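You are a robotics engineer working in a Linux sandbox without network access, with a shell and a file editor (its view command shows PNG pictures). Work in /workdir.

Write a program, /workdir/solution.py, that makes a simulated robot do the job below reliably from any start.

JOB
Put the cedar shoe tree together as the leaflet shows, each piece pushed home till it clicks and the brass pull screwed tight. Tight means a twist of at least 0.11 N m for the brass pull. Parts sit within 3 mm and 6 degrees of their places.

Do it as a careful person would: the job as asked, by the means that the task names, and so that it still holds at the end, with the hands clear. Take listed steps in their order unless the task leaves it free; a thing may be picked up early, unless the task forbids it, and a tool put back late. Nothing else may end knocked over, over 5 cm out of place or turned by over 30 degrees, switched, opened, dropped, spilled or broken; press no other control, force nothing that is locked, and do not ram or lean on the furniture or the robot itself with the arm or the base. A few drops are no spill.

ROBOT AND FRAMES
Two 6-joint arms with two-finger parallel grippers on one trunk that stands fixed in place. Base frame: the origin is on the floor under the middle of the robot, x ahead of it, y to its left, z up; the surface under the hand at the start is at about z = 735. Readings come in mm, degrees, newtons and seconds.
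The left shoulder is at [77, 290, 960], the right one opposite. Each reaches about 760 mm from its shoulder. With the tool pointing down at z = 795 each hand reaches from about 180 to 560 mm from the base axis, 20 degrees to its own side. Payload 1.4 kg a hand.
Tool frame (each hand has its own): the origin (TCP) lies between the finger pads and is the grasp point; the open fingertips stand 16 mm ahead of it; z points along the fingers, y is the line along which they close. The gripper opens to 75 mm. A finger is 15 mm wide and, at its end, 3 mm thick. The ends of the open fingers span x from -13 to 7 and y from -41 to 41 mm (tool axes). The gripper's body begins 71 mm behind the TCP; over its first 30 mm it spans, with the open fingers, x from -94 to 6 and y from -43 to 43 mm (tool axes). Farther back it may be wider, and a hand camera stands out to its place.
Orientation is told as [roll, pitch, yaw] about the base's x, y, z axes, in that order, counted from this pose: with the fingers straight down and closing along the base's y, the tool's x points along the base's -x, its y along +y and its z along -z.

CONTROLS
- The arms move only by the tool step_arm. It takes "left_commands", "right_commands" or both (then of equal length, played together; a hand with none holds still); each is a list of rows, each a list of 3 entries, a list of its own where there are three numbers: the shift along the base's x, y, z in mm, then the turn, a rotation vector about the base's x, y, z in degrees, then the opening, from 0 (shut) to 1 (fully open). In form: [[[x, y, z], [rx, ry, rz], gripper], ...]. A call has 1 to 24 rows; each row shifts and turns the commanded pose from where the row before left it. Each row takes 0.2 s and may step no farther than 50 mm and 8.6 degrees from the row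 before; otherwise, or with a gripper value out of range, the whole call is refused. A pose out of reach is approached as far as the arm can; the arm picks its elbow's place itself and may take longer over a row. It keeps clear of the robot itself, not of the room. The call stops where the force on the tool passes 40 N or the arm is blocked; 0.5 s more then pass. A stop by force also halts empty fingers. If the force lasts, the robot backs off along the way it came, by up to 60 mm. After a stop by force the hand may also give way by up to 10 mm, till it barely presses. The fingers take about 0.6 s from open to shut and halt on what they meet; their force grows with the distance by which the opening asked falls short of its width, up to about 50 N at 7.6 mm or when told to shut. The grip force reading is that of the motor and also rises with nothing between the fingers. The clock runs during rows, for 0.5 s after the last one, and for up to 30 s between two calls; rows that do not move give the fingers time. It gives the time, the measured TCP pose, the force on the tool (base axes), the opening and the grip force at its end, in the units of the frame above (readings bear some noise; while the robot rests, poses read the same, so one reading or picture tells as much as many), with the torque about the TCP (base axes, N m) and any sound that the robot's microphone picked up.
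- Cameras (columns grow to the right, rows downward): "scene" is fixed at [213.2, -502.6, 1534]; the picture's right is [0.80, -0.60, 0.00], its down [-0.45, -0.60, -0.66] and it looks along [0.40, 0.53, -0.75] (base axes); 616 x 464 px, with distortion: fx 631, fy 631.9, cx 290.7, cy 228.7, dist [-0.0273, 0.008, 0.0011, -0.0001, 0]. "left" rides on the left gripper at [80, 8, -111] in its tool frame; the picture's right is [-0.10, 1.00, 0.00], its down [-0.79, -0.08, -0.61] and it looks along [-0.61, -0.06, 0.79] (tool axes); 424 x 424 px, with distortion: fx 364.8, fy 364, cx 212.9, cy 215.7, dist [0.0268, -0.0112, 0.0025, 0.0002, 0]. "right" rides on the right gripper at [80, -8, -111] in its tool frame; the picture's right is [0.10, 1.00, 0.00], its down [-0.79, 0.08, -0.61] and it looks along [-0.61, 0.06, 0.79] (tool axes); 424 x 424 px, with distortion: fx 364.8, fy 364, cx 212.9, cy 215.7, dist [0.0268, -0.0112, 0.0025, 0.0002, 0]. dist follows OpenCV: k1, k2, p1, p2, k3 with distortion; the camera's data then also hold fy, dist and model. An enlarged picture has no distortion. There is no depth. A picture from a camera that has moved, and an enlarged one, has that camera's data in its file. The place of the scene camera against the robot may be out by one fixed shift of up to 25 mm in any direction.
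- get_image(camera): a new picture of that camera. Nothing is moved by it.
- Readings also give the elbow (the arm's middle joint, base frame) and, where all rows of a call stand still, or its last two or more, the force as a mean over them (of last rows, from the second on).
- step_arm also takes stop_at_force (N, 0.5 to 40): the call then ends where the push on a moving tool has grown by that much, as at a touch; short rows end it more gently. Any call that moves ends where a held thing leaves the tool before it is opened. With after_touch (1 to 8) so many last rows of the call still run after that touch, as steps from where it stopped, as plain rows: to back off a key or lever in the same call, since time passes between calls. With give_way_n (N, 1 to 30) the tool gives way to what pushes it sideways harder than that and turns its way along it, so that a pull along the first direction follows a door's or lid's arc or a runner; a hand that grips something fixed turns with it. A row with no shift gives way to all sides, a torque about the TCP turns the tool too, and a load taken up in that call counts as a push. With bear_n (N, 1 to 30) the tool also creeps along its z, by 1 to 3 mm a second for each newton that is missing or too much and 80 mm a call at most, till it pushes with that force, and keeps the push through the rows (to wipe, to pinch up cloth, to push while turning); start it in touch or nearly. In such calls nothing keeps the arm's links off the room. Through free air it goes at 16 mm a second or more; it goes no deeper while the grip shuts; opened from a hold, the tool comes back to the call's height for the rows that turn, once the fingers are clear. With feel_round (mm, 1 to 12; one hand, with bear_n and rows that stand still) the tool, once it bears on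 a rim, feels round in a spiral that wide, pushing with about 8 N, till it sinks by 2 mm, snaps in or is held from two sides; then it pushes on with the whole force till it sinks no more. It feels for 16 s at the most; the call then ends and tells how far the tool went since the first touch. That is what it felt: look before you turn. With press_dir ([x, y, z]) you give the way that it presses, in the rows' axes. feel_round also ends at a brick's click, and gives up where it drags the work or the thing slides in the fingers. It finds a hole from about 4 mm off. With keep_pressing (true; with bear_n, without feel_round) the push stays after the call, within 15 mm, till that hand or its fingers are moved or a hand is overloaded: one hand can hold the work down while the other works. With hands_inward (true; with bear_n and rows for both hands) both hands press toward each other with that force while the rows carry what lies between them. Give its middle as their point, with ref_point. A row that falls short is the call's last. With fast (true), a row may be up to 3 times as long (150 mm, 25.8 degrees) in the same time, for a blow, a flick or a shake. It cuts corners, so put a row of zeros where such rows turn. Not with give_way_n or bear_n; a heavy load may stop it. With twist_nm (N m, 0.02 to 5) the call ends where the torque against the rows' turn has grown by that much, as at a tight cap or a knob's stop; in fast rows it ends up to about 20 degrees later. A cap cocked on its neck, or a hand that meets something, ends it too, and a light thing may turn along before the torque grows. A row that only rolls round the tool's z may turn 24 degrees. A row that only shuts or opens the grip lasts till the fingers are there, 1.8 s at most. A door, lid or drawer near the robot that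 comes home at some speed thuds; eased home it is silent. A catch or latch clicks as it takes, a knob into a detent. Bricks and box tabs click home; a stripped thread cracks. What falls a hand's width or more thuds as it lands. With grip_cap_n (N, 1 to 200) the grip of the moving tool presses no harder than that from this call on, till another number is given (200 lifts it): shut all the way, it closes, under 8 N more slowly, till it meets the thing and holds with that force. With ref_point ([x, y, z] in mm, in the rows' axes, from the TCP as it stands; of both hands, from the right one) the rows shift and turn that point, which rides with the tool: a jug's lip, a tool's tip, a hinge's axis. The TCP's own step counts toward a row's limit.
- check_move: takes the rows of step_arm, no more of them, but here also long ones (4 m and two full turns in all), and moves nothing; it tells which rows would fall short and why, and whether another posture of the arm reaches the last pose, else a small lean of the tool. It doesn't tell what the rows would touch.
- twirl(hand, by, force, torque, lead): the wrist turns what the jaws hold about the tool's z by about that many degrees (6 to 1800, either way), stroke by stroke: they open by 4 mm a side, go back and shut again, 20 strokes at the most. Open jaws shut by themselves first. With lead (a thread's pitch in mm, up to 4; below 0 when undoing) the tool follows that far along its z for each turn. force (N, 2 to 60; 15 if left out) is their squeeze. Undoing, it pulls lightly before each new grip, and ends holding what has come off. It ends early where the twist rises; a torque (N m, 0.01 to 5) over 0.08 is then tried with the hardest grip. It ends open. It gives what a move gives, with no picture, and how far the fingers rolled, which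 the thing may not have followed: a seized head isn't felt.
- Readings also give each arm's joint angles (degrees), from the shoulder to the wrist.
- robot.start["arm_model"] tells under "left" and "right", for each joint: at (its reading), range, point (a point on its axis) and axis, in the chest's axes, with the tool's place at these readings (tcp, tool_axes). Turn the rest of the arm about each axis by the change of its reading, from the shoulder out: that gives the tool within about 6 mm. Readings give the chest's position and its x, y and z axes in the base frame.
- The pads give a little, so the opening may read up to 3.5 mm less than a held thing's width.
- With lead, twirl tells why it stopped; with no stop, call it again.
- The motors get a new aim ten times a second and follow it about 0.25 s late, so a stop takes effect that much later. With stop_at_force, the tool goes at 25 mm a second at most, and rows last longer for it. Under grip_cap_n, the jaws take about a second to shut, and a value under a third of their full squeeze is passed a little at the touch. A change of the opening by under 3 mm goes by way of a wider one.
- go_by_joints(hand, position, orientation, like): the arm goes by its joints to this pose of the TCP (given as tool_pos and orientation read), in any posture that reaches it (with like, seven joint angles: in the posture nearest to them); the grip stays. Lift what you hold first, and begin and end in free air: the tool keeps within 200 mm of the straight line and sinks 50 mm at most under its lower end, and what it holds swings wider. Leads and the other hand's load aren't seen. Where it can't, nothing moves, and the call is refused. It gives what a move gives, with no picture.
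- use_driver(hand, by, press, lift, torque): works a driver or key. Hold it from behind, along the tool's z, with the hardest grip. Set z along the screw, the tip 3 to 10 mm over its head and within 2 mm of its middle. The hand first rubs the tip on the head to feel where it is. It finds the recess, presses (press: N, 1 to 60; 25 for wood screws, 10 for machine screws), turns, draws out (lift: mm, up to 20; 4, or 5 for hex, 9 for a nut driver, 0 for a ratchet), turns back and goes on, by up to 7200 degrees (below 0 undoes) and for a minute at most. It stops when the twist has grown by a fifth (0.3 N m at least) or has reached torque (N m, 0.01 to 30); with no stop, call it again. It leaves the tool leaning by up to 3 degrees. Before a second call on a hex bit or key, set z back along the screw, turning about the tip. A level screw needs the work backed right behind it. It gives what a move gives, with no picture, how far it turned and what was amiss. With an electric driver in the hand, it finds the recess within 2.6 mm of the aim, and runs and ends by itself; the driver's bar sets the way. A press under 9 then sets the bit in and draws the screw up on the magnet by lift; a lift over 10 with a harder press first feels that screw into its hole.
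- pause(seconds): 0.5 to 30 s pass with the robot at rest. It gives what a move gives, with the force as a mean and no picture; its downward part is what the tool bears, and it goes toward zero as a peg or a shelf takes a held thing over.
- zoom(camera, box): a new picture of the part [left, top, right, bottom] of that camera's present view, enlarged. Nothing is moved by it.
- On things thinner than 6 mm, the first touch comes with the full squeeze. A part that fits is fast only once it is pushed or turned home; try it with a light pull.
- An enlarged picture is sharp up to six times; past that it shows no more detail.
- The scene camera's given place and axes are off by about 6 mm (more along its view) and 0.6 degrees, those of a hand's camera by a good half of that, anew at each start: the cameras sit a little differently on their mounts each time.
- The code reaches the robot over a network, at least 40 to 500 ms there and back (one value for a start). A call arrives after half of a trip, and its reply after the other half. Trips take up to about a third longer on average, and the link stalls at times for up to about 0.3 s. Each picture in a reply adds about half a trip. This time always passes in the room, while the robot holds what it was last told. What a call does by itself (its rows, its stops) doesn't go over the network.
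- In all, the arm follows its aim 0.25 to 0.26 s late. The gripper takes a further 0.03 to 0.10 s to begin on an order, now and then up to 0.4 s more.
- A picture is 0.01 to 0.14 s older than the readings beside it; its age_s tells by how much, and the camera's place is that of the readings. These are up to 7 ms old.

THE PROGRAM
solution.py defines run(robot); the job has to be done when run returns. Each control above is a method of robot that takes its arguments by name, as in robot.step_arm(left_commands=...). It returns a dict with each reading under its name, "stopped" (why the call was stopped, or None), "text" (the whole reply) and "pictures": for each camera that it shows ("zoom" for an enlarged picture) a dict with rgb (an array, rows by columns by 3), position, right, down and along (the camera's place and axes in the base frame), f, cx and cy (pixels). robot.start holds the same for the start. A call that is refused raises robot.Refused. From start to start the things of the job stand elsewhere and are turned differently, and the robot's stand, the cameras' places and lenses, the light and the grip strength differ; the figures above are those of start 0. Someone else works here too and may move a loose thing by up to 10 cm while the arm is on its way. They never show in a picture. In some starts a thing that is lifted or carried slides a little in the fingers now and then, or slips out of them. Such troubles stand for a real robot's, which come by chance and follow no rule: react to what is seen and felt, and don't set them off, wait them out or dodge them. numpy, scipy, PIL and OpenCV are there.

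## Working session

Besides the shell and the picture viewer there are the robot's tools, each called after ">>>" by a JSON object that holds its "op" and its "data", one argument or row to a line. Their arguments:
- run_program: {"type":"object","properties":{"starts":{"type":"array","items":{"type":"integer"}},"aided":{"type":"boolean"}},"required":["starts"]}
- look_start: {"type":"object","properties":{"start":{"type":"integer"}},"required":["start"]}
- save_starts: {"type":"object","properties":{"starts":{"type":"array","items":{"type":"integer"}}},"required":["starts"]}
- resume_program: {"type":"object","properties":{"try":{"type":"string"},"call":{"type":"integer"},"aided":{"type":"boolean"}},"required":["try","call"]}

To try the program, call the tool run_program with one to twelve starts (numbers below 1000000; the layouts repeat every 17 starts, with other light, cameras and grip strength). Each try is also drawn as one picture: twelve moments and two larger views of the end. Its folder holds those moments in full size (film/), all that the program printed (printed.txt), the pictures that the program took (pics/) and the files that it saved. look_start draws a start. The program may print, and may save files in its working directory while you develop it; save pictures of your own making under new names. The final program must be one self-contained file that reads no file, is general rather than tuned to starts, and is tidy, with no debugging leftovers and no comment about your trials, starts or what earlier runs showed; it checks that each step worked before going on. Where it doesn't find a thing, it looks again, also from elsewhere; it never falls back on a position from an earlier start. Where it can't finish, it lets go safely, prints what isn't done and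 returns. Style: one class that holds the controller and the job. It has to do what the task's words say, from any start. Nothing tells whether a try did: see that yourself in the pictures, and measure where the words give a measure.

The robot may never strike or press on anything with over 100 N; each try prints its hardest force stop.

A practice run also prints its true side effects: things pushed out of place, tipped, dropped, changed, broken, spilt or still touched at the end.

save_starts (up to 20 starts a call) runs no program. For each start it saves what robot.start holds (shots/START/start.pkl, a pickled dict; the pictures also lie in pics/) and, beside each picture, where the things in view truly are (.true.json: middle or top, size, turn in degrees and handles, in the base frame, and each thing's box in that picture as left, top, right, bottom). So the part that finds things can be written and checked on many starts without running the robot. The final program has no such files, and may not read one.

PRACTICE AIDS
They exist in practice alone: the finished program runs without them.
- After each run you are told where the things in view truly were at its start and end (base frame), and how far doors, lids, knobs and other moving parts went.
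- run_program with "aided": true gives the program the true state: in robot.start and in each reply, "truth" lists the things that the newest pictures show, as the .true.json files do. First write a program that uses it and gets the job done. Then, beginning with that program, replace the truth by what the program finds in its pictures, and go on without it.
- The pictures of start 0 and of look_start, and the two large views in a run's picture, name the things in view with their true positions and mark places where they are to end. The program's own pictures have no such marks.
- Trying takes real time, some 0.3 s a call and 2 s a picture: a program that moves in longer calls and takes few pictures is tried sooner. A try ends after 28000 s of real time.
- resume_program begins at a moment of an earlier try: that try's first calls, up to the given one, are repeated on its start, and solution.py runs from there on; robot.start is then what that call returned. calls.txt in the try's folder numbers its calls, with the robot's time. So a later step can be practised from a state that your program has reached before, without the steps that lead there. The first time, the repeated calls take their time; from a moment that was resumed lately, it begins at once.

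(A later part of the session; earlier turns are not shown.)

```bash
cd /workdir; cat src/04_move.py src/05_job.py
```

```text
    def look(self, arm, *wanted):
        """Takes a picture and follows all parts in it. True if the wanted ones are seen."""
        view = self.picture(arm)
        if not arm.calibrated and arm.gap > FULL_GAP - 2:
            arm.calibrated = bool(self.track(view, None, view.grippers[arm.name][:4]))
        for thing in sorted(self.things, key=lambda thing: thing.holder is not arm):
            needed, known = among(thing, wanted), thing.pose is not None
            seen = known and self.track(view, thing, thing.pieces, needed)
            from_behind = known and inverse(self.seen_from(view, thing))[0, 3] < -60
            if not seen and thing.holes and from_behind:
                seen = self.track(view, thing, thing.holes, needed) or seen
            if not seen and (needed or (seen is False and known and not thing.holder)):
                seen = self.detect(view, thing) or seen
            if seen and among(thing, self.tubes) and thing.pose[2, 3] > TABLE + 10:
                self.beds[thing.name] = apply(thing.pose, BED)
            thing.seen = seen
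        if self.camera(view)[2, 3] > TABLE + 280:
            self.map_table(view)
        return all(thing.seen for thing in wanted)

    def map_table(self, view):
        """Notes which spots of the table this picture shows, and which of them are bare."""
        points = apply(inverse(self.camera(view)), CELLS)
        pixels = project(view, points)
        shown = ((pixels > 2) & (pixels < view.size - 3)).all(1)
        known = [solid(part, pose, 8.0) for part, pose in self.solids(view)]
        shown[shown] = ~covered(points[shown], None, known)
        self.surveyed |= shown
        self.bare |= shown & shows(view.bare, pixels)

    def see(self, arm, *wanted, dimly=()):
        """Makes sure, with a second picture if need be, that these things are in sight; of those
        that may show only dimly, that they have not gone."""
        for _ in range(2):
            self.look(arm, *wanted, *dimly)
            missing = [thing for thing in wanted if not thing.seen]
            missing += [thing for thing in dimly if thing.seen is False]
            if not missing:
                return
        raise Trouble(f"the {missing[0].name} is not where it should be")

    # ---- Moving

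    def drive(self, arm, path, **options):
        """Sends an arm through commanded poses. Gives the reason if it was stopped."""
        rows = []
        for pose in path:
            start, step = arm.command, stride(arm.command, pose)
            count = 1 + int(max(np.linalg.norm(step[:3]) / 49, np.linalg.norm(step[3:]) / 8.4))
            for share in np.arange(1, count + 1) / count:
                step = stride(arm.command, between(start, pose, share))
                shift, turn = step[:3].round(1), step[3:].round(2)
                rows.append([shift.tolist(), turn.tolist(), arm.opening])
                spot = arm.command[:3, 3] + shift
                arm.command = frame(turn=turn) @ arm.command
                arm.command[:3, 3] = spot
        for first in range(0, len(rows), 24):
            commands = {arm.name + "_commands": rows[first:first + 24]}
            try:
                reply = self.sense(self.robot.step_arm(**commands, **options))
            except self.robot.Refused as refusal:
                arm.command, arm.astray = arm.read, True
                raise Trouble(f"a move was refused ({refusal})") from refusal
            for hand in self.arms if reply["stopped"] else []:
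                hand.command, hand.astray = hand.read, True
            for thing in self.things:
                if thing.holder and thing.holder.gap < 0.4 * thing.grip.width:
                    self.forget(thing)
                    raise Trouble(f"the {thing.name} has slipped out of the fingers")
            if "out of reach" in reply["text"]:
                arm.command, arm.astray = arm.read, True
            if reply["stopped"] or "out of reach" in reply["text"]:
                return reply["stopped"]
        return None

    def settle(self, arm):
        """Waits till an arm has stopped swinging."""
        for _ in range(5):
            before = arm.read
            self.drive(arm, [arm.command])
            if np.linalg.norm(stride(before, arm.read)) < 1.0:
                break

    def commands(self, arm, poses, loads=None):
        """Commands that take the tool through true poses, allowing for friction and for loads."""
        q, path = arm.q + arm.offsets, []
        for index, pose in enumerate(poses):
            before, (q, miss) = q, joints_for(arm, pose, q)
            if miss > 40:
                raise Trouble(f"the {arm.name} arm cannot go that way")
            arm.way = np.clip((q - before) / 0.04, -1, 1)
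            arm.aim = q - arm.offsets + arm.sag + FRICTION * arm.way
            if loads is not None:
                force, point = loads[index]
                wrench = np.r_[np.degrees(force), np.cross(point - pose[:3, 3], force)] / 1000
                arm.aim = arm.aim + np.degrees(forward(arm, q)[1].T @ wrench / STIFFNESS)
            count = 1 + int(np.abs(q - before)[:3].max() / 9)
            path += [forward(arm, arm.aim - (q - before) * left / count)[0]
                     for left in reversed(range(count))]
        return path

    def glide(self, arm, *goals, speed):
        """Moves through true poses, wherever that ends; speed is in mm a row."""
        stretched = joints_for(arm, goals[-1], arm.q)[0][2] < STRETCHED
        path = self.commands(arm, paced(self.tool(arm), goals, speed / (1 + stretched)))
        if stretched:
            # Spread over the time of one swing, the last step does not set the arm swinging.
            before = ([arm.command] + path)[-2]
            path[-1:] = [between(before, path[-1], share) for share in np.linspace(0.2, 1, 5)]
        stopped = self.drive(arm, path + path[-1:] * 2)
        if stopped and "left the tool" not in stopped:
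            raise Trouble(f"the {arm.name} arm was stopped ({stopped})")

    def move(self, arm, *goals, speed=40.0, corrections=0, may_touch=False):
        """Moves through free air, learning by how much the arm sags. After a stop or a wide miss
        (astray), the pose that the robot aims at is taken anew from where the arm has ended up."""
        for count in range(corrections + 3):
            self.glide(arm, *goals, speed=speed)
            if apart(self.tool(arm), goals[-1]) > 5:
                self.settle(arm)
            misses = [apart(self.tool(arm), goal) for goal in goals]
            wide, lag = misses[-1] > 6, arm.aim - arm.q - FRICTION * arm.way
            if wide and may_touch and not arm.astray:
                break
            if arm.astray or wide or np.abs(lag).max() > 3:
                arm.sag, arm.astray = arm.sag / 2, False
                arm.command = forward(arm, arm.q + arm.sag + FRICTION * arm.way)[0]
            else:
                arm.sag = arm.sag + 0.5 * np.abs(arm.way) * (lag - arm.sag)
            there = misses[-1] < 1 and np.linalg.norm(stride(self.tool(arm), goals[-1])[3:]) < 0.5
            if there or (count >= corrections and not wide) or (goals[1:] and min(misses) > 30):
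                break
            goals = goals[1 + np.argmin(misses):] or goals[-1:]
        if misses[-1] > (10 if may_touch else 16):
            raise Trouble(f"the {arm.name} hand fell {misses[-1]:.0f} mm short of its goal")

    def travel(self, arm, goal, height=100.0):
        """Moves to a pose with the tool this high over the table, turning as the wrist allows."""
        start, level = self.tool(arm), TABLE + height
        step = stride(start, goal)
        if np.linalg.norm(step[:2]) < 25 and np.abs(step[3:]).max() < 30:
            return self.move(arm, goal)
        first, last = [shifted(end, (0, 0, max(0.0, level - end[2, 3]))) for end in (start, goal)]
        return self.move(arm, *self.arc(arm, first, last), goal)

    def arc(self, arm, first, last):
        """Poses within reach along the line from one to another, turned as the joints turn them."""
        q_first = joints_for(arm, first, arm.q, LEEWAY - 3.0)[0]
        q_last = self.posture(arm, last, LEEWAY - 3.0)[0]
        route = []
        for share in np.linspace(0, 1, 2 + int(np.abs(q_last - q_first).max() / 30)):
            q = q_first + share * (q_last - q_first)
            pose = forward(arm, q)[0]
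            pose[:3, 3] = between(first, last, share)[:3, 3]
            route.append(attainable(arm, pose, q))
        return route

    def set_gap(self, arm, gap, rows=1, **options):
        arm.opening = float(np.clip(gap / FULL_GAP, 0, 1))
        self.drive(arm, [arm.command] * rows, **options)

    def posture(self, arm, pose, margin=0.0):
        """The joint angles for a pose, with the elbow up, and by how much they miss it."""
        toward = pose[:2, 3] - arm.points[0, :2]
        bearing = np.degrees(np.arctan2(toward[1], toward[0]))
        roll = (heading(pose @ DOWN) - bearing + 180) % 360 - 180
        signs = np.sign([arm.axes[0, 2], -arm.axes[5] @ arm.zero_pose[:3, 2]])
        seed = np.array([signs[0] * bearing, 40, 110, 30, 90, signs[1] * np.clip(roll, -100, 100)])
        return joints_for(arm, pose, seed, margin)

    def reachable(self, arm, pose, points=(), spare=0.0):
        """Whether the arm reaches a pose with the hand clear of the room and of these points."""
        for part in self.hand:
            x, _, z = apply(pose, part.points).T
            planes = solid(part, pose, 3.0)[1]
            if (z < np.where(x < SHELF[0], SHELF[1], TABLE + 3)).any():
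                return False
            if pose[0, 2] < -0.3 and (x - LEAFLET[1] * (z - TABLE)).max() > LEAFLET[0]:
                return False
            if len(points) and (points @ planes[:, :3].T + planes[:, 3]).max(1).min() < 0:
                return False
        return self.posture(arm, pose, LEEWAY + spare + np.outer(arm.offsets, (1, -1)))[1] < 0.5

    # ---- Finding and handling parts

    def lookout(self, arm, spot, height=340.0):
        """A pose from which the arm's camera sees a spot on the table above the fingertips."""
        toward = np.subtract(spot, arm.points[0, :2])
        bearing = np.degrees(np.arctan2(toward[1], toward[0]))
        back = max(np.linalg.norm(toward) - 190, 60)
        lean = np.degrees(np.arctan2(back, height)) - 24
        over = frame((*spot, TABLE + height), (0, 0, bearing))
        return over @ frame((-back, 0, 0), (0, -lean, 0)) @ DOWN @ frame((-80, 0, 111))

    def park(self, arm):
        goal = hand_pose((285, np.sign(arm.points[0, 1]) * 390, TABLE + 190), 0, 5)
        if np.linalg.norm(stride(self.tool(arm), goal)) > 30:
            self.travel(arm, goal, height=170)

    def survey(self, wanted, strict=True):
        """Looks over the table, from one place after another, till these things are found."""
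        lost = [thing.last for thing in wanted if thing.pose is None and thing.last is not None]
        for name, spot in [("left" if y > 0 else "right", (x, y)) for x, y in lost] + LOOKOUTS:
            arm, other = self.arms if name == "left" else self.arms[::-1]
            found = all(thing.pose is not None for thing in wanted)
            if (found and arm.calibrated) or any(thing.holder is arm for thing in self.things):
                continue
            if abs(other.read[1, 3]) < 200:
                self.park(other)
            arm.opening = 1.0
            if self.reachable(arm, self.lookout(arm, spot), spare=-5.0):
                self.travel(arm, self.lookout(arm, spot), height=170)
                self.look(arm, *wanted)
        for thing in wanted:
            if strict and thing.pose is None:
                raise Trouble(f"the {thing.name} is not to be found")

    def plan_grasp(self, arm, thing, grip, lying=None):
        """The reachable grasp nearest to the wanted one, or None: a turn of the thing's frame,
        the tool's pose in the thing's frame, and that pose squared up in the turned frame."""
        lying, points = self.where(thing) if lying is None else lying, self.obstacles(thing)
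        options = [(abs(lean - grip.leans[0]) + 1.5 * abs(roll) + abs(yaw - grip.yaws[0])
                    + abs(turn - grip.turns[0]) / 12, lean, roll, yaw, turn)
                   for lean, yaw, turn in product(grip.leans, grip.yaws, grip.turns)
                   for roll in range(-grip.roll, grip.roll + 1, 4)]
        tip, best = (*grip.tip[:2], max(grip.tip[2], TABLE + 1 - (lying @ grip.base)[2, 3])), None
        for cost, lean, roll, yaw, turn in sorted(options):
            if best and cost >= best.cost:
                break
            turn, grasp = grip.base @ frame(turn=(0, 0, turn)), hand_pose(tip, yaw, lean, roll)
            if self.approachable(arm, lying @ turn @ grasp, points):
                cost += 0.7 * max(0.0, STRETCHED - self.posture(arm, lying @ turn @ grasp)[0][2])
                if not best or cost < best.cost:
                    best = Record(cost=cost, turn=turn, pose=turn @ grasp,
                                  square=hand_pose(tip, grip.yaws[0], lean))
        return best

    def approachable(self, arm, pose, points, spare=0.0):
        return all(self.reachable(arm, end, points, spare) for end in (pose, pose @ frame(HOVER)))

    def close_in(self, arm, thing, grip):
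        """Finds a thing and brings the open fingers round it, following it if it is moved."""
        vertical = self.where(thing)[2, :3]
        for count in range(5):
            if thing.pose is None:
                self.survey([thing])
            if self.where(thing)[2, :3] @ vertical < 0.85:
                raise Trouble(f"the {thing.name} does not lie as it did")
            other = self.left if arm is self.right else self.right
            if not any(part.holder is other for part in self.things):
                self.park(other)
            grasp, planned = self.plan_grasp(arm, thing, grip), self.where(thing)
            if grasp is None:
                if not count:
                    self.forget(thing)
                raise Trouble(f"the {thing.name} is out of reach")
            arm.opening = 1.0
            for back in HOVER, (0, 0, -grip.clearance):
                self.travel(arm, self.where(thing) @ grasp.pose @ frame(back))
                if not self.look(arm, thing):
                    self.forget(thing)
                    break
                moved = twist(planned, self.where(thing))
                if (np.linalg.norm(moved[:3]) > 30 or np.linalg.norm(moved[3:]) > 10
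                        or not self.reachable(arm, self.where(thing) @ grasp.pose, spare=-3.0)):
                    break
            else:
                goal = self.where(thing) @ grasp.pose
                gap = max(widest_gap(goal, self.obstacles(thing)), grip.width + 11)
                arm.opening = min(grip.gap, gap) / FULL_GAP
                self.move(arm, goal @ frame((0, 0, 5 - grip.clearance)))
                self.move(arm, goal, speed=15, corrections=2, may_touch=True)
                return grasp
        raise Trouble(f"the {thing.name} could not be kept in sight")

    def pick(self, arm, thing, grip=None):
        """Grips a thing and sees how it sits in the fingers."""
        grip = grip or thing.grip
        grasp = self.close_in(arm, thing, grip)
        lying = self.where(thing)
        thing.origin = lying @ grasp.turn
        self.set_gap(arm, 0, grip_cap_n=grip.force)
        miss = twist(thing.origin @ grasp.square, self.tool(arm))
        # The fingers square up a round thing; a block may stay as askew as it lay.
        skews = [0, 0] if thing.spin else [0, 0.5, 1]
        for skew in skews if abs(arm.gap - grip.width) < 5 else []:
            thing.holder = arm
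            thing.pose = inverse(nudged(grasp.square, miss * [1, 0, 1, skew, 1, skew]))
            self.doubt(thing, 1.0, 1.5, afresh=True)
            if self.look(arm, thing):
                return
        self.lay(thing, lying, 10.0, 10.0)
        self.withdraw(arm, grip.gap)
        raise Trouble(f"the {thing.name} could not be gripped")

    def bring(self, thing, pose, **options):
        """Moves a held thing through free air, straight to a pose."""
        self.move(thing.holder, pose @ inverse(thing.pose), **options)

    def ease(self, thing, pose, speed):
        """Moves a held thing toward a pose, where it may touch something."""
        self.glide(thing.holder, pose @ inverse(thing.pose), speed=speed)

    def safe_level(self, thing, route):
        """The height at which a held thing and the hand pass over all along these poses."""
        bodies = [np.vstack([part.points for part in thing.pieces])]
        bodies += [apply(inverse(thing.pose), part.points) for part in self.hand]
        points, level = self.obstacles(thing), TABLE
        for pose in paced(route[0], route[1:], 15):
            flat = inverse(frame(pose[:3, 3], (0, 0, heading(pose))))
            spots = apply(flat, points)[:, :2]
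            for body in bodies:
                corners = apply(flat @ pose, body)
                low, high = corners.min(0), corners.max(0)
                under = ((spots > low[:2] - (10, 20)) & (spots < high[:2] + (10, 20))).all(1)
                level = max(level, points[under, 2].max(initial=TABLE - 13) + 25 - low[2])
        return level

    def carry(self, thing, pose):
        """Carries a held thing to above a pose, as low as the way allows and keeping to the
        robot's side of the table; then sees whether it has slid in the fingers."""
        start = self.where(thing)
        corner = between(start, pose, 0.5)
        if pose[0, 3] < start[0, 3]:
            corner[:2, 3] = pose[0, 3], start[1, 3]
        route = start, corner, pose
        level = max(self.safe_level(thing, route), start[2, 3], pose[2, 3] + 10)
        route = [shifted(stop, (0, 0, level - stop[2, 3])) @ inverse(thing.pose) for stop in route]
        self.move(thing.holder, *route, speed=30)
        self.see(thing.holder, thing)

    def put_down(self, thing, pose):
        arm = thing.holder
        self.carry(thing, pose)
        self.bring(thing, shifted(pose, (0, 0, 10)), speed=20)
        self.see(arm, thing)
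        self.ease(thing, shifted(pose, (0, 0, -2)), speed=5)
        self.lay(thing, self.where(thing))
        self.withdraw(arm, arm.gap + 16)
        self.see(arm, thing)

    def withdraw(self, arm, gap):
        """Opens the fingers, draws them back along their length and opens them wide."""
        self.set_gap(arm, gap, rows=2)
        self.move(arm, attainable(arm, self.tool(arm) @ frame((0, 0, -60)), arm.q), speed=15)
        arm.opening = 1.0
        self.move(arm, attainable(arm, self.tool(arm) @ frame((25, 0, -35)), arm.q))

    # ---- Room to work

    def obstacles(self, *apart_from):
        """Points on all that is known to stand on the table."""
        points = list(self.beds.values()) + [np.full((1, 3), 1e4)]
        for thing in self.things:
            if thing.pose is not None and not thing.holder and not among(thing, apart_from):
                for part in thing.pieces:
                    middle = part.points.mean(0)
                    points += [apply(thing.pose, middle + (part.points[::2] - middle) * share)
                               for share in (1.0, 0.6, 0.2)]
        return np.vstack(points)

    def clutter(self):
        """Spots of the table that have never been seen bare, though nothing known is there."""
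        spots = CELLS[self.surveyed & ~self.bare]
        return spots[KDTree(self.obstacles()[:, :2]).query(spots[:, :2])[0] > 16]

    def find_site(self, thing, areas, best, swings, suits):
        """The place nearest to the best x, y and heading that has these areas free and suits."""
        points, clutter, sites = self.obstacles(thing), self.clutter(), []
        for x, y, swing in product(range(256, NEAR, 8), range(-280, 181, 20), swings):
            site = on_table(x, y, best[2] + swing)
            free = room(site, areas, points).min()
            cost = 0.2 * abs(x - best[0]) + 0.06 * abs(y - best[1]) + 12 * abs(swing) / max(swings)
            if free > 10:
                cost += np.clip(40 - room(site, areas, clutter), 0, 40).sum() / 4
                sites.append((cost - min(free, 25), site))
        sites.sort(key=lambda entry: entry[0])
        return next((site for cost, site in sites if cost < sites[0][0] + 70 and suits(site)), None)

    def within_reach(self, works, points, spare, site):
        return all(self.reachable(getattr(self, name), site @ hand_pose(*pose), points, spare)
                   for work in works for name, *pose in work.poses)

    def stage(self, part, work):
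        """Moves the toe, if need be, to a place for this work; best to one for all that follows."""
        toe, points = self.where(self.toe), self.obstacles(self.toe, part)
        if (toe[0, 3] < NEAR and room(toe, work.areas, points).min() > 0
                and (room(toe, work.areas, self.clutter()) < 10).sum() < 6
                and self.within_reach([work], points, 0.0, toe)):
            return
        self.pick(self.right, self.toe)
        for works in [work, REAR_WORK], [work]:
            site = self.find_site(self.toe, [area for each in works for area in each.areas],
                                  (325, -80, -90), (0, -8, 8, -16, 16),
                                  partial(self.within_reach, works, points, 3.0))
            if site is not None:
                return self.put_down(self.toe, site)
        raise Trouble("there is no room to work")

    def relay(self, arm, thing, grip, tilt):
        """Lays a thing down at this tilt where it can be taken further; False if out of reach."""
        grasp, points = self.plan_grasp(arm, thing, grip), self.obstacles(thing)
        if not grasp:
            return False
        rest = rest_of(thing, thing.pose)
        laid = resting(thing.pieces, side=rest.side, tilt=tilt).pose
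        after = rest_of(thing, on_table(0, 0, 0) @ laid)
        corners = apply(laid, thing.pieces[0].points)
        area = np.c_[corners.min(0) - 28, corners.max(0) + 28][:2].ravel()
        best = 400, 20, heading(thing.pose @ grasp.turn @ inverse(rest.pose))

        def suits(taker, spare, ways, site):
            lying = settled(thing, site @ laid)
            takes = (frame(turn=(0, 0, turn)) @ hand_pose(way.tip, way.yaws[0], way.leans[0])
                     for way in ways for turn in way.turns)
            return self.approachable(arm, site @ laid @ grasp.square, points, 2.0) and any(
                self.approachable(taker, lying @ take, points, spare) for take in takes)

        sequels = [(self.left, 0.0, [thing.grip])]
        if after.tilt:
            sequels = [(arm, 5.0, [relay_grip(thing, after, *way) for way in TIPPING])]
        if after is not rest:
            sequels.append((arm, 5.0, [relay_grip(thing, after, *way) for way in SHIFTING]))
        for sequel in sequels:
            site = self.find_site(thing, [area], best, range(-120, 121, 30),
                                  partial(suits, *sequel))
            if site is not None:
                self.pick(arm, thing, grip)
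                self.put_down(thing, site @ laid)
                return True
        return False

    def ready(self, thing):
        """Sees to it that a thing stands where the left hand can take it."""
        for _ in range(6):
            rest = rest_of(thing, thing.pose)
            if not rest.tilt and self.plan_grasp(self.left, thing, thing.grip):
                return
            ways = [(way, rest.tilt - TIPPED_BY) for way in TIPPING if rest.tilt]
            ways += [(way, rest.tilt) for way in SHIFTING]
            if not any(self.relay(arm, thing, relay_grip(thing, rest, *way), tilt)
                       for way, tilt in ways for arm in self.arms[::-1]):
                break
        self.forget(thing)
        raise Trouble(f"the {thing.name} cannot be stood up within reach")
```

```bash
cd /workdir; cat src/06_steps.py; echo ------; cat src/xr.py; echo -----; cat scratch/xbase.py; echo ----; cat src/dev.py src/xf.py
```

```text
    # ---- The job

    def misfit(self, thing, seat):
        """How far a thing is from its seat in the toe's frame."""
        return twist(self.where(self.toe) @ frame(seat), self.where(thing))

    def seat_pose(self, seat, offset=(0, 0, 0)):
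        return self.where(self.toe) @ frame(np.add(seat, offset))

    def attach(self, thing, seat):
        """Notes that a thing has become part of the toe."""
        self.toe.pieces = self.toe.pieces + [placed(part, frame(seat)) for part in thing.pieces]
        self.things = [other for other in self.things if other is not thing]

    def wing_on_pins(self, out):
        miss = self.misfit(self.wing, WING_SEAT)
        return abs(miss[0]) < 3 and -out < miss[1] < 3 and abs(miss[5]) < 5

    def roll_wing(self):
        """Rolls the toppled wing onto its foot, with the shut fingertips on its upper edge."""
        wing, rest = self.wing, rest_of(self.wing, self.wing.pose)
        grip, track = rolling_grip(rest), ROLLING[int(rest.side > 0):]
        arm = self.right if self.plan_grasp(self.right, wing, grip) else self.left
        grasp = self.close_in(arm, wing, grip)
        shifts = (track - (track[0, 0], 0, grip.tip[2])) @ (wing.pose @ grip.base)[:3, :3].T
        poses = paced(self.tool(arm), [shifted(wing.pose @ grasp.pose, s) for s in shifts], 2.5)
        loads = [(np.array([0, 0, -2.0]), pose[:3, 3]) for pose in poses]
        self.drive(arm, self.commands(arm, poses, loads))
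        clear = shifted(self.tool(arm), shifts[-1] - shifts[-2] + (0, 0, 6))
        self.move(arm, clear, shifted(clear, 2 * (shifts[-1] - shifts[-2]) + (0, 0, 70)), speed=12)
        self.forget(wing)
        self.survey([wing])
        if toppled(wing):
            raise Trouble("the side wing has not come to stand")

    def offer_wing(self):
        """Stands the wing just before the tips of its pins."""
        arm, toe, wing = self.right, self.toe, self.wing
        self.pick(arm, wing)
        self.carry(wing, self.seat_pose(WING_SEAT, (0, -28, 0)))
        for offset in (0, -25, 12), (0, -16.5, 2.5):
            before = self.where(toe)
            self.bring(wing, self.seat_pose(WING_SEAT, offset), speed=12, corrections=2)
            self.see(arm, wing, dimly=[toe])
            if np.linalg.norm(twist(before, self.where(toe))) > 15:
                raise Trouble("the toe block has been moved")
        self.bring(wing, self.seat_pose(WING_SEAT, (0, -16.5, 1.5)), speed=8, corrections=3)
        self.ease(wing, self.seat_pose(WING_SEAT, (0, -16.5, -1)), speed=8)
        self.lay(wing, self.where(wing))
        self.set_gap(arm, arm.gap + 6, rows=3)
        self.move(arm, shifted(self.tool(arm), (0, 0, 55)), speed=12)
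        self.inspect_wing()

    def inspect_wing(self):
        """Looks at toe and wing from above, where both show in full."""
        self.doubt(self.toe, 2.0, 2.0)
        self.doubt(self.wing, 2.0, 2.0)
        self.right.opening = 1.0
        self.move(self.right, self.where(self.toe) @ hand_pose((55, -15, 87), 180, 20))
        self.see(self.right, self.toe, self.wing)

    def slide_wing(self):
        """Slides the wing onto its pins with the side of the shut fingers."""
        arm = self.right
        arm.opening = 0.0

        def beside(y, z):
            return self.where(self.toe) @ hand_pose((42, y, z), 180, 20)

        self.move(arm, beside(-66, 55), beside(-66, 5), speed=12, corrections=1)
        for y in -51, -45, -42:
            self.glide(arm, beside(y, 5), speed=2)
            finger = apply(inverse(self.where(self.wing)) @ self.tool(arm), (0, 0, 16))[1]
            self.wing.pose = self.wing.pose @ frame((0, max(0.0, finger + 45), 0))
            self.doubt(self.wing, 3.0, 2.0)
            self.doubt(self.toe, 2.0, 2.0)
            self.look(arm, self.wing, self.toe)
            if self.wing_on_pins(3):
                break
        self.move(arm, beside(-54, 5), beside(-54, 60), speed=15)
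        self.inspect_wing()

    def squeeze_wing(self):
        """Squeezes toe and wing together, as far forward as the fingers go round them."""
        arm = self.right
        self.close_in(arm, self.toe, PAIR_GRIP)
        start, forward_axis = self.tool(arm), self.where(self.toe)[:3, 0]
        for ahead, force in (4, 15), (4, 40), (7, 40), (9, 60):
            if self.clicks == self.fitted:
                self.set_gap(arm, FULL_GAP)
                self.glide(arm, shifted(start, forward_axis * ahead), speed=3)
                self.set_gap(arm, 0, rows=3, grip_cap_n=force)
        self.withdraw(arm, FULL_GAP)
        self.inspect_wing()

    def fit_wing(self):
        if toppled(self.wing):
            self.roll_wing()
        if not self.wing_on_pins(7):
            self.stage(self.wing, WING_WORK)
            self.offer_wing()
            if not self.wing_on_pins(24):
                raise Trouble("the side wing does not face its pins")
            self.slide_wing()
            if not self.wing_on_pins(7):
                raise Trouble("the side wing does not go onto its pins")
        self.squeeze_wing()
        if not (self.clicks > self.fitted and self.wing_on_pins(3)):
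            raise Trouble("the side wing does not click")
        self.attach(self.wing, WING_SEAT)
        self.toe.grip = PAIR_GRIP

    def steady(self, grip):
        """Sets the right hand's fingertips on the toe and holds it down on the table."""
        before = self.where(self.toe)
        self.close_in(self.right, self.toe, grip)
        if np.linalg.norm(twist(before, self.where(self.toe))) > 30:
            raise Trouble("the toe block has been moved")
        self.bear_down(8.0)
        self.check_hold()

    def check_hold(self):
        if apply(self.tool(self.right), (0, 0, 16))[2] < TABLE + 13:
            self.doubt(self.toe, 8.0, 8.0)
            raise Trouble("the right hand has slid off the toe block")

    def bear_down(self, drop=0.0):
        """Presses on the toe with the right hand; any stop of either arm ends this."""
        arm, goal = self.right, shifted(self.tool(self.right), (0, 0, -drop))
        loads = [(self.where(self.toe)[:3, :3] @ [-0.12, 0, -1] * force, apply(goal, (0, 0, 12)))
                 for force in (0, 1, 4, 8, 13, 13, 13)]
        self.drive(arm, self.commands(arm, [goal] * len(loads), loads))
        self.doubt(self.toe, 1.5, 1.0)

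    def let_toe_go(self):
        self.move(self.right, shifted(self.tool(self.right), (0, 0, 45)), speed=15)
        self.doubt(self.toe, 1.5, 1.0)
        self.park(self.right)

    def thrust(self, thing, seat, ahead, force):
        """Moves a held thing on along its line and pushes. Gives how far it has yet to go."""
        arm = thing.holder
        goal = self.seat_pose(seat, (self.misfit(thing, seat)[0] + ahead, 0, 0.3))
        load = goal[:3, 0] * force, apply(goal, thing.middle * [0, 1, 1])
        aim = self.commands(arm, [goal @ inverse(thing.pose)], [load])[-1]
        if self.drive(arm, [between(arm.command, aim, 0.5)] + [aim] * 3):
            self.bear_down()
        return -self.misfit(thing, seat)[0]

    def push_home(self, thing, seat):
        """Pushes harder wherever the thing sticks. True once it has clicked in its seat."""
        force, clicks, short = 0.0, self.clicks, -self.misfit(thing, seat)[0]
        while self.clicks == clicks and short > -8 and force < (5 if short > 12 else 9.5):
            before, short = short, self.thrust(thing, seat, 4.0, force)
            if self.clicks == clicks and before - short < 1.5:
                force += 1.5
        if self.clicks > clicks:
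            short = self.thrust(thing, seat, 0.0, min(force + 3, 8))
        self.thrust(thing, seat, 0.0, 0.0)
        return self.clicks > clicks and short < 8

    def fit_from_behind(self, thing, seat):
        """Pushes a tube or the heel home while the other hand holds the toe."""
        arm, toe, ready = self.left, self.toe, (-SOCKET - 45, 0, 0)
        self.stage(thing, REAR_WORK)
        self.ready(thing)
        self.pick(arm, thing)
        if thing is not self.heel:
            # A tube hides the toe from behind, so the toe is first seen from above.
            self.carry(thing, self.seat_pose(seat, (20, 0, 70 - seat[2])))
            self.see(arm, toe)
        self.carry(thing, self.seat_pose(seat, ready))
        self.steady(STEADY_GRIP)
        for across, up in SEARCH[:1] + SEARCH[:7]:
            aim = np.add(seat, (0, across, up))
            self.bring(thing, self.seat_pose(aim, (-SOCKET - 28, 0, 1)), speed=15, corrections=1)
            self.see(arm, thing, dimly=[toe])
            self.bring(thing, self.seat_pose(aim, (-SOCKET - 6, 0, 0.5)), speed=12, corrections=2)
            self.see(arm, thing)
            if self.push_home(thing, aim):
                self.attach(thing, seat)
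                toe.holes = toe.holes[1:]
                self.withdraw(arm, arm.gap + 16)
                self.let_toe_go()
                return
            self.ease(thing, self.seat_pose(aim, (-SOCKET - 10, 0, 0.5)), speed=4)
            self.doubt(toe, 3.0, 2.0)
        raise Trouble(f"the {thing.name} does not go home")

    def over_stud(self, height, yaw):
        """A pose on the stud's axis, this high above the heel."""
        return frame(self.seat_pose(PULL_SEAT, (0, 0, height))[:3, 3], (0, 0, yaw))

    def pull_height(self):
        """Sees how high the pull, standing free on the stud, is above the heel."""
        arm, pull = self.left, self.pull
        pull.holder, pull.pose = None, self.over_stud(3, 0)
        self.doubt(pull, 3.0, 0.0, afresh=True)
        self.doubt(self.toe, 1.0, 1.0)
        self.see(arm, self.toe, pull)
        middle = apply(pull.pose, pull.middle)
        ray = middle - self.camera(Record(arm=arm))[:3, 3]
        off_axis = middle[:2] - self.over_stud(0, 0)[:2, 3]
        if np.linalg.norm(off_axis) > 10 or pull.pose[2, 3] < TABLE + 40:
            raise Trouble("the brass pull is not on its stud")
        height = pull.pose[2, 3] - self.over_stud(0, 0)[2, 3]
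        return height - ray[2] * (off_axis @ ray[:2]) / (ray[:2] @ ray[:2])

    def swing(self, first, last, height, press=0.0, **options):
        """Turns the left hand about the stud, its fingertips this high above the heel."""
        arm = self.left
        yaws = np.linspace(first, last, 2 + int(abs(last - first) / 8))[1:]
        poses = [self.over_stud(height, yaw) @ hand_pose((0, 0, 0), 0) for yaw in yaws]
        loads = [(np.array([0, 0, -press * (2 < count < len(poses))]), pose[:3, 3])
                 for count, pose in enumerate(poses, 1)]
        path = self.commands(arm, poses, loads)
        stopped = self.drive(arm, path + path[-1:] * 2, **options)
        if stopped:
            self.bear_down()
        return stopped

    def start_pull(self, first, last):
        """Sets the pull on the stud and gives it its first turn."""
        arm, pull = self.left, self.pull
        self.pick(arm, pull)
        self.carry(pull, self.over_stud(12, first))
        self.steady(LASTING_GRIP)
        self.bring(pull, self.over_stud(26, first), speed=10, corrections=1)
        self.see(arm, pull, self.toe)
        for across, along in SEARCH:
            aim = frame((along, across, 0))
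            self.bring(pull, self.over_stud(17, first) @ aim, speed=10, corrections=1)
            self.see(arm, pull, self.toe)
            self.bring(pull, self.over_stud(14.5, first) @ aim, speed=5, corrections=3)
            self.ease(pull, self.over_stud(3, first) @ aim, speed=2)
            self.see(arm, pull, self.toe)
            miss = self.misfit(pull, PULL_SEAT)
            if miss[2] < 9 and np.hypot(*miss[:2]) < 6:
                tips = apply(self.tool(arm), (0, 0, 16))[2] - self.over_stud(0, 0)[2, 3]
                self.swing(first, last, tips, press=2.0)
                return
            self.ease(pull, shifted(self.where(pull), (0, 0, 17 - miss[2])), speed=5)
        raise Trouble("the brass pull does not go onto its stud")

    def tighten(self, first):
        """Turns the pull on in small steps. True once the twist shows that it is tight."""
        arm, twists = self.left, [0.0]
        for yaw in np.arange(first, first - 45, -3.0):
            self.swing(yaw, yaw - 3, 9)
            self.check_hold()
            twists.append(arm.twist)
            if min(twists[-2:]) > TIGHT:
                return True
        return np.mean(twists[-4:]) > 0.8 * TIGHT

    def screw_pull(self, first, last):
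        """Turns the pull down, stroke by stroke, till it is tight."""
        arm, seated = self.left, False
        for _ in range(45):
            self.set_gap(arm, 35)
            self.swing(heading(self.tool(arm) @ DOWN), first, 9)
            self.check_hold()
            press = 1.5 * (self.pull_height() > 4)
            self.move(arm, self.over_stud(9, first) @ hand_pose((0, 0, 0), 0), may_touch=True)
            self.set_gap(arm, 0, grip_cap_n=45 if seated else 20)
            if seated and self.tighten(first):
                return
            seated = not seated and self.swing(first, last, 9, press, twist_nm=0.1)
        raise Trouble("the brass pull does not come tight")

    def fit_pull(self):
        arm, pull = self.left, self.pull
        started = pull.pose[2, 3] > TABLE + 40
        if not started:
            self.stage(pull, REAR_WORK)
            self.ready(pull)
        upright = hand_pose((0, 0, 0), 0)
        yaws = [yaw for yaw in range(-120, 51, 10)
                if self.reachable(arm, self.over_stud(9, yaw) @ upright, spare=-3.0)]
        if len(yaws) < 5:
            raise Trouble("the stud is out of reach")
        if started:
            self.steady(LASTING_GRIP)
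            self.set_gap(arm, 46)
            self.travel(arm, self.over_stud(45, max(yaws)) @ upright)
            self.pull_height()
            self.move(arm, self.over_stud(9, max(yaws)) @ upright, speed=15, may_touch=True)
        else:
            self.start_pull(max(yaws), min(yaws))
        self.screw_pull(max(yaws), min(yaws))
        self.withdraw(arm, 40)
        if self.pull_height() > 3:
            raise Trouble("the brass pull is tight but not down")
        self.attach(pull, PULL_SEAT)
        self.let_toe_go()

    # ---- Mishaps, and the job as a whole

    def free_hand(self, arm):
        """Puts what a hand holds back where it was, and takes the hand out of the way."""
        for thing in self.things:
            if thing.holder is arm:
                try:
                    self.see(arm, thing)
                    self.put_down(thing, thing.origin)
                except Trouble:
                    self.lower_blindly(thing)
        if self.tool(arm)[2, 3] < TABLE + 85:
            self.withdraw(arm, arm.gap + 10)
        self.park(arm)

    def lower_blindly(self, thing):
        """Brings whatever may still be in the fingers down to the table, and forgets the thing."""
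        arm = thing.holder
        if arm and arm.gap > thing.grip.width - 6:
            depth = max(self.where(thing)[2, 3] - TABLE, 0.0)
            self.drive(arm, [shifted(arm.command, (0, 0, -depth))], stop_at_force=12)
        self.forget(thing)

    def recover(self):
        """Frees both hands after a mishap; what was not seen has to be found anew."""
        for arm in self.arms[::-1]:
            for _ in range(2):
                try:
                    self.free_hand(arm)
                    break
                except Trouble as trouble:
                    print(f"Trouble with the {arm.name} hand: {trouble}.")
            joints = arm.slot + np.arange(6)
            self.cov[joints, joints] += 0.25
        for thing in self.things:
            if thing.seen is False:
                self.forget(thing)

    def attempt(self, part, step):
        """Tries a step till its part is fitted."""
        self.fitted = self.clicks
        for _ in range(8):
            try:
                self.survey([self.toe, part])
                step()
            except Trouble as trouble:
                print(f"Trouble with the {part.name}: {trouble}.")
                self.recover()
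            if not among(part, self.things):
                return True
        return False

    def run(self):
        steps = [(self.wing, self.fit_wing)]
        steps += [(tube, partial(self.fit_from_behind, tube, seat))
                  for tube, seat in zip(self.tubes, TUBE_SEATS)]
        steps += [(self.heel, partial(self.fit_from_behind, self.heel, HEEL_SEAT)),
                  (self.pull, self.fit_pull)]
        self.survey(self.things, strict=False)
        while steps and self.attempt(*steps[0]):
            steps.pop(0)
        self.recover()
        if steps:
            print("Not fitted:", ", ".join(part.name for part, _ in steps) + ".")
        else:
            print("The shoe tree is put together.")


def run(robot):
    ShoeTreeJob(robot).run()
------
def boot(robot, path=None):
    START = 108 if robot.start['t'] < 100 else 109
    st = pickle.load(open(f'/workdir/shots/{START}/start.pkl', 'rb')); now = robot.start
    p = Proxy(robot, 0); p.start = st; job = Dev(p)
    job.sense(now)
    for a in job.arms: a.command, a.astray, a.opening = a.read, True, 1.0
    return job
LIMIT=1400
def snap(s, arm):
    s.flush(); im = s.robot.get_image(camera=arm.name)['pictures'][arm.name]['rgb']; cv2.imwrite(f'p{s.robot.n:03d}.jpg', im[..., ::-1])
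def trial(self, inboard, press, tilt, gap, steps):
    wing, rest = self.wing, rest_of(self.wing, self.wing.pose); arm = self.right
    edge = apply(rest.pose, (37, -40.7 if rest.side > 0 else -16, 0))
    flat = inverse(rest.pose) @ frame(edge * [1, 1, 0], (0, 0, -rest.side))
    base = flat @ frame((-inboard, 0, edge[2] + 7), (0, tilt, 0)) @ frame((-gap / 2 - 2.5, 0, 0))
    grip = Grip(base=base, tip=(0, 0, 0), leans=(10, 20, 0, 30), clearance=50, gap=gap, width=gap, turns=(90, -90, 75, 105, -75, -105))
    grasp = self.close_in(arm, wing, grip)
    B = wing.pose @ flat; start = wing.pose @ grasp.pose
    track = np.array([(0, 0, 30), (24, 0, 25), (37, 0, 24), (53, 0, 22), (66, 0, 16)])[int(rest.side > 0):]
    goals = [shifted(start, B[:3, :3] @ (s - (track[0, 0], 0, edge[2] + 7.5))) for s in track]
    self.glide(arm, goals[0], speed=3); snap(self, arm)
    self.say('STEP', apply(inverse(B) @ self.tool(arm), (0, 0, 16)), self.robot.last['right_force'])
    poses = goals[:1] + paced(goals[0], goals[1:], 2.5)
    path = self.commands(arm, poses, [(np.array([0, 0, -press]), apply(pose, (0, 0, 16))) for pose in poses])
    for i in range(0, len(path), steps):
        self.drive(arm, path[i:i + steps]); snap(self, arm)
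        self.say('STEP', apply(inverse(B) @ self.tool(arm), (0, 0, 16)), self.robot.last['right_force'])
    self.move(arm, shifted(self.tool(arm), B[:3, :3] @ (12, 0, 8)), shifted(self.tool(arm), B[:3, :3] @ (30, 0, 60)), speed=12)
    self.forget(wing); self.survey([wing]); self.say('TRIAL', inboard, press, tilt, gap, '->', rest_of(wing, wing.pose).tilt, wing.pose[:3, 3])
def experiment(j):
    j.__class__ = Dev2; j.mishaps = 0; self = j
    j.recover(); j.wing.last = np.array([450., -170.])
    j.survey([j.wing])
    for args in [(2, 2, 24, 14, 3), (2, 2, 24, 10, 3), (2, 1.5, 18, 12, 3)] if rest_of(j.wing, j.wing.pose).side > 0 else [(-1, 2, 24, 14, 3), (-1, 2, 24, 10, 3)]:
        if toppled(j.wing): trial(j, *args)
-----
def boot(robot, path=None):
    START = 108 if robot.start['t'] < 100 else 109
    st = pickle.load(open(f'/workdir/shots/{START}/start.pkl', 'rb')); now = robot.start
    p = Proxy(robot, 0); p.start = st; job = Dev(p)
    job.sense(now)
    for a in job.arms: a.command, a.astray, a.opening = a.read, True, 1.0
    return job
LIMIT=1400
def snap(s, arm):
    s.flush(); im = s.robot.get_image(camera=arm.name)['pictures'][arm.name]['rgb']; cv2.imwrite(f'p{s.robot.n:03d}.jpg', im[..., ::-1])
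----


# ======== development harness (not part of the final program)
import pickle, os, sys, time, traceback, copy
np.set_printoptions(suppress=True, linewidth=200, precision=1)
TRUE = {'cedar toe block': ('toe', 78.3, (58, 13, 26)), 'cedar side wing': ('wing', -40.7, (51, -27.4, 24)),
        'cedar heel block': ('heel', -113.5, (-31.4, 1.4, 25))}
class Proxy:
    Refused = None
    def __init__(s, robot, n=0):
        s.r = robot; s.start = robot.start; s.n = n; s.Refused = robot.Refused; s.truth = {}; s.log = []; s.last = robot.start
    def __getattr__(s, name):
        f = getattr(s.r, name)
        def call(**kw):
            out = f(**kw); s.n += 1
            if 't' in out: s.last = out
            s.any = out
            for t in out.get('truth') or []: s.truth[t['name']] = t
            lines = [l for l in out.get('text', '').split('\n') if not l.startswith(('t:', 'left_', 'right_', 'chest', 'left joints', 'right joints', 'Picture', 'picture'))]
            if name not in ('get_image', 'zoom') and (lines or out['stopped']): print(f'  [{s.n}] {name}:', ' | '.join(lines)[:400], out['stopped'] or '')
            s.log.append((name, kw, {k: v for k, v in out.items() if k != 'pictures'}))
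            return out
        return call
class Dev(ShoeTreeJob):
    def say(s, *a): print(f'[{s.robot.n}]', *a)
    def point(s, name):
        d = {k: v for k, v in s.__dict__.items() if k not in ('robot', 'shots', 'view')}
        pickle.dump((s.robot.n, d), open(f'cp_{name}.pkl', 'wb')); s.say('CHECKPOINT', name, 't', s.robot.last['t'])
    def picture(s, arm, *a, **k):
        s.flush(); before = pickle.dumps({k: v for k, v in s.__dict__.items() if k not in ('robot', 'shots', 'view')})
        v = super().picture(arm, *a, **k); r = s.robot.any
        pic = list(r['pictures'].values())[0]
        s.view = (v, pic['rgb'], s.robot.n); v.notes = []
        pickle.dump((before, r), open(f'v{s.robot.n:03d}.pkl', 'wb'))
        return v
    def sense(s, reply):
        s.flush(); return super().sense(reply)
    def flush(s):
        if getattr(s, 'view', None) is None: return
        v, rgb, n = s.view; s.view = None
        im = np.ascontiguousarray(rgb[..., ::-1])
        for t in s.things + [None]:
            if t is not None and t.pose is None: continue
            for part in (t.pieces if t else v.grippers[v.arm.name][:2]):
                P, _ = outline(v, part, s.seen_from(v, t), 7)
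                for p in project(v, P):
                    if abs(p).max() < 2000: cv2.circle(im, tuple(np.round(p * 4).astype(int).tolist()), 2, (0, 255, 0) if t else (255, 255, 0), -1, cv2.LINE_AA, 2)
        cv2.putText(im, f'{n} {v.arm.name}', (4, 14), 0, 0.5, (255, 0, 0), 1, cv2.LINE_AA)
        cv2.imwrite(f'o{n:03d}.jpg', im)
    def fit(s, view, thing, *a, **k):
        f = super().fit(view, thing, *a, **k); view.lastfit = f; view.notes.append(round(float(f.quality),2)); return f
    def track(s, view, thing, *a, **k):
        view.notes=[]; old = s.seen_from(view, thing); r = super().track(view, thing, *a, **k); f = view.lastfit
        if r is not None or getattr(thing,'holder',None) or (a[1:] and a[1]): s.say(f'track {view.arm.name} {thing.name if thing else "fingers"}{" held" if thing and thing.holder else ""}: {r} q={view.notes} shown={f.shown:.2f} n={f.count}', twist(old, s.seen_from(view, thing)) if r else '', s.versus(thing) if r else '')
        return r
    def detect(s, view, thing, *a, **k):
        r = super().detect(view, thing, *a, **k)
        if r or thing.pose is not None: s.say(f'detect {view.arm.name} {thing.name}: {r}', (s.where(thing)[:3, 3], round(heading(s.where(thing)))) if r else '', s.versus(thing) if r else '')
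        return r
    def versus(s, thing):
        if thing is None: return ''
        for k, (n, dy, c) in TRUE.items():
            if getattr(s, n) is thing and k in s.robot.truth:
                t = s.robot.truth[k]; W = s.where(thing)
                return f"vs truth {apply(W, c) - t['centre']} "
        return ''
    def glide(s, arm, *goals, **k):
        super().glide(arm, *goals, **k)
        s.say(f'move {arm.name} to {goals[-1][:3, 3]} miss {stride(goals[-1], s.tool(arm))}')
    def commands(s, arm, poses, loads=None):
        q, worst = arm.q + arm.offsets, 0
        for p in poses:
            q, m = joints_for(arm, p, q); worst = max(worst, m)
        if worst > 2: s.say('IKMISS', round(worst, 1), q)
        return super().commands(arm, poses, loads)
    def set_gap(s, arm, gap, **k):
        super().set_gap(arm, gap, **k); s.say(f'gap {arm.name} {gap} -> {arm.gap} force {s.robot.last[arm.name + "_grip_force"]}')
    def scene(s, spot=None, half=70):
        p = s.robot.get_image(camera='scene')['pictures']['scene'] if not hasattr(s, 'scenecam') else s.scenecam
        s.scenecam = {k: v for k, v in p.items() if k != 'rgb'}
        if spot is not None:
            d = np.subtract(spot, p['position']); z = d @ p['along']; u = p['cx'] + p['f'] * (d @ p['right']) / z; v = p['cy'] + p['f'] * (d @ p['down']) / z
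            u = int(np.clip(u, half, 616 - half)); v = int(np.clip(v, half * .75 + 1, 463 - half * .75))
            im = s.robot.zoom(camera='scene', box=[u - half, int(v - half * .75), u + half, int(v + half * .75)])['pictures']['zoom']['rgb']
            cv2.imwrite(f'o{s.robot.n:03d}.jpg', im[..., ::-1])
def boot(robot, path=None):
    if path is None: return Dev(Proxy(robot))
    n, d = pickle.load(open(path, 'rb')); job = Dev.__new__(Dev); job.__dict__.update(d); job.robot = Proxy(robot, n)
    return job
def run(robot):
    job = boot(robot, globals().get('RESUME'))
    real = sys.stdout; sys.stdout = open('log.txt', 'w')
    try: experiment(job)
    except Exception: traceback.print_exc(file=sys.stdout)
    job.flush(); pickle.dump(job.robot.log, open('log.pkl', 'wb')); job.point('end')
    sys.stdout.close(); sys.stdout = real; lines = open('log.txt').read().split('\n')
    print('\n'.join(l[:110] for l in lines if l.startswith(('Trouble', 'Not fitted', 'The shoe')) or 'Error' in l or 'CHECKPOINT end' in l)[-700:])
def refresh(job):
    new = ShoeTreeJob(Proxy(type('R', (), dict(start=pickle.load(open('/workdir/shots/2/start.pkl', 'rb')), Refused=None))))
    for t in job.things:
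        n = [o for o in new.things if o.name == t.name][0]
        for k, v in n.__dict__.items():
            if k not in ('pose', 'holder'): setattr(t, k, v)
class Dev2(Dev):
    def attempt(s, part, step):
        s.flush(); s.point(part.name.replace(' ', '_')); return super().attempt(part, step)
    def recover(s):
        s.say('RECOVER'); s.mishaps = getattr(s, 'mishaps', 0) + 1
        if (s.robot.last['t'] > globals().get('LIMIT', 900) or s.mishaps > 6) and among(s.pull, s.things): raise ValueError('dev limit')
        return super().recover()
    def pick(s, arm, thing, grip=None):
        s.say('PICK', arm.name, thing.name); return super().pick(arm, thing, grip)
    def put_down(s, thing, pose):
        s.say('PUT', thing.name, pose[:3, 3], round(heading(pose))); return super().put_down(thing, pose)
    def thrust(s, thing, seat, ahead, force):
        r = super().thrust(thing, seat, ahead, force); s.say(f'thrust {ahead} {force} -> {s.misfit(thing, seat)} F {s.robot.last["left_force"]}'); return r
    def swing(s, first, last, height, press=0.0, **o):
        r = super().swing(first, last, height, press, **o); s.say(f'swing {first:.0f} {last:.0f} h {height:.1f} -> {heading(s.tool(s.left) @ DOWN):.0f} twist {s.left.twist} {r or ""}'); return r
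    def pull_height(s):
        r = super().pull_height(); s.say(f'pull height {r:.1f}'); return r
    def wing_on_pins(s, out):
        s.say('wing misfit', s.misfit(s.wing, WING_SEAT)); return super().wing_on_pins(out)
def experiment(j):
    j.__class__ = Dev2
    j.run()
def _roll(s):
    s.say('ROLL', s.wing.pose[:3, 3], (-s.wing.pose[2, :3]).round(2).tolist()); ShoeTreeJob.roll_wing(s)
Dev2.roll_wing = _roll
```

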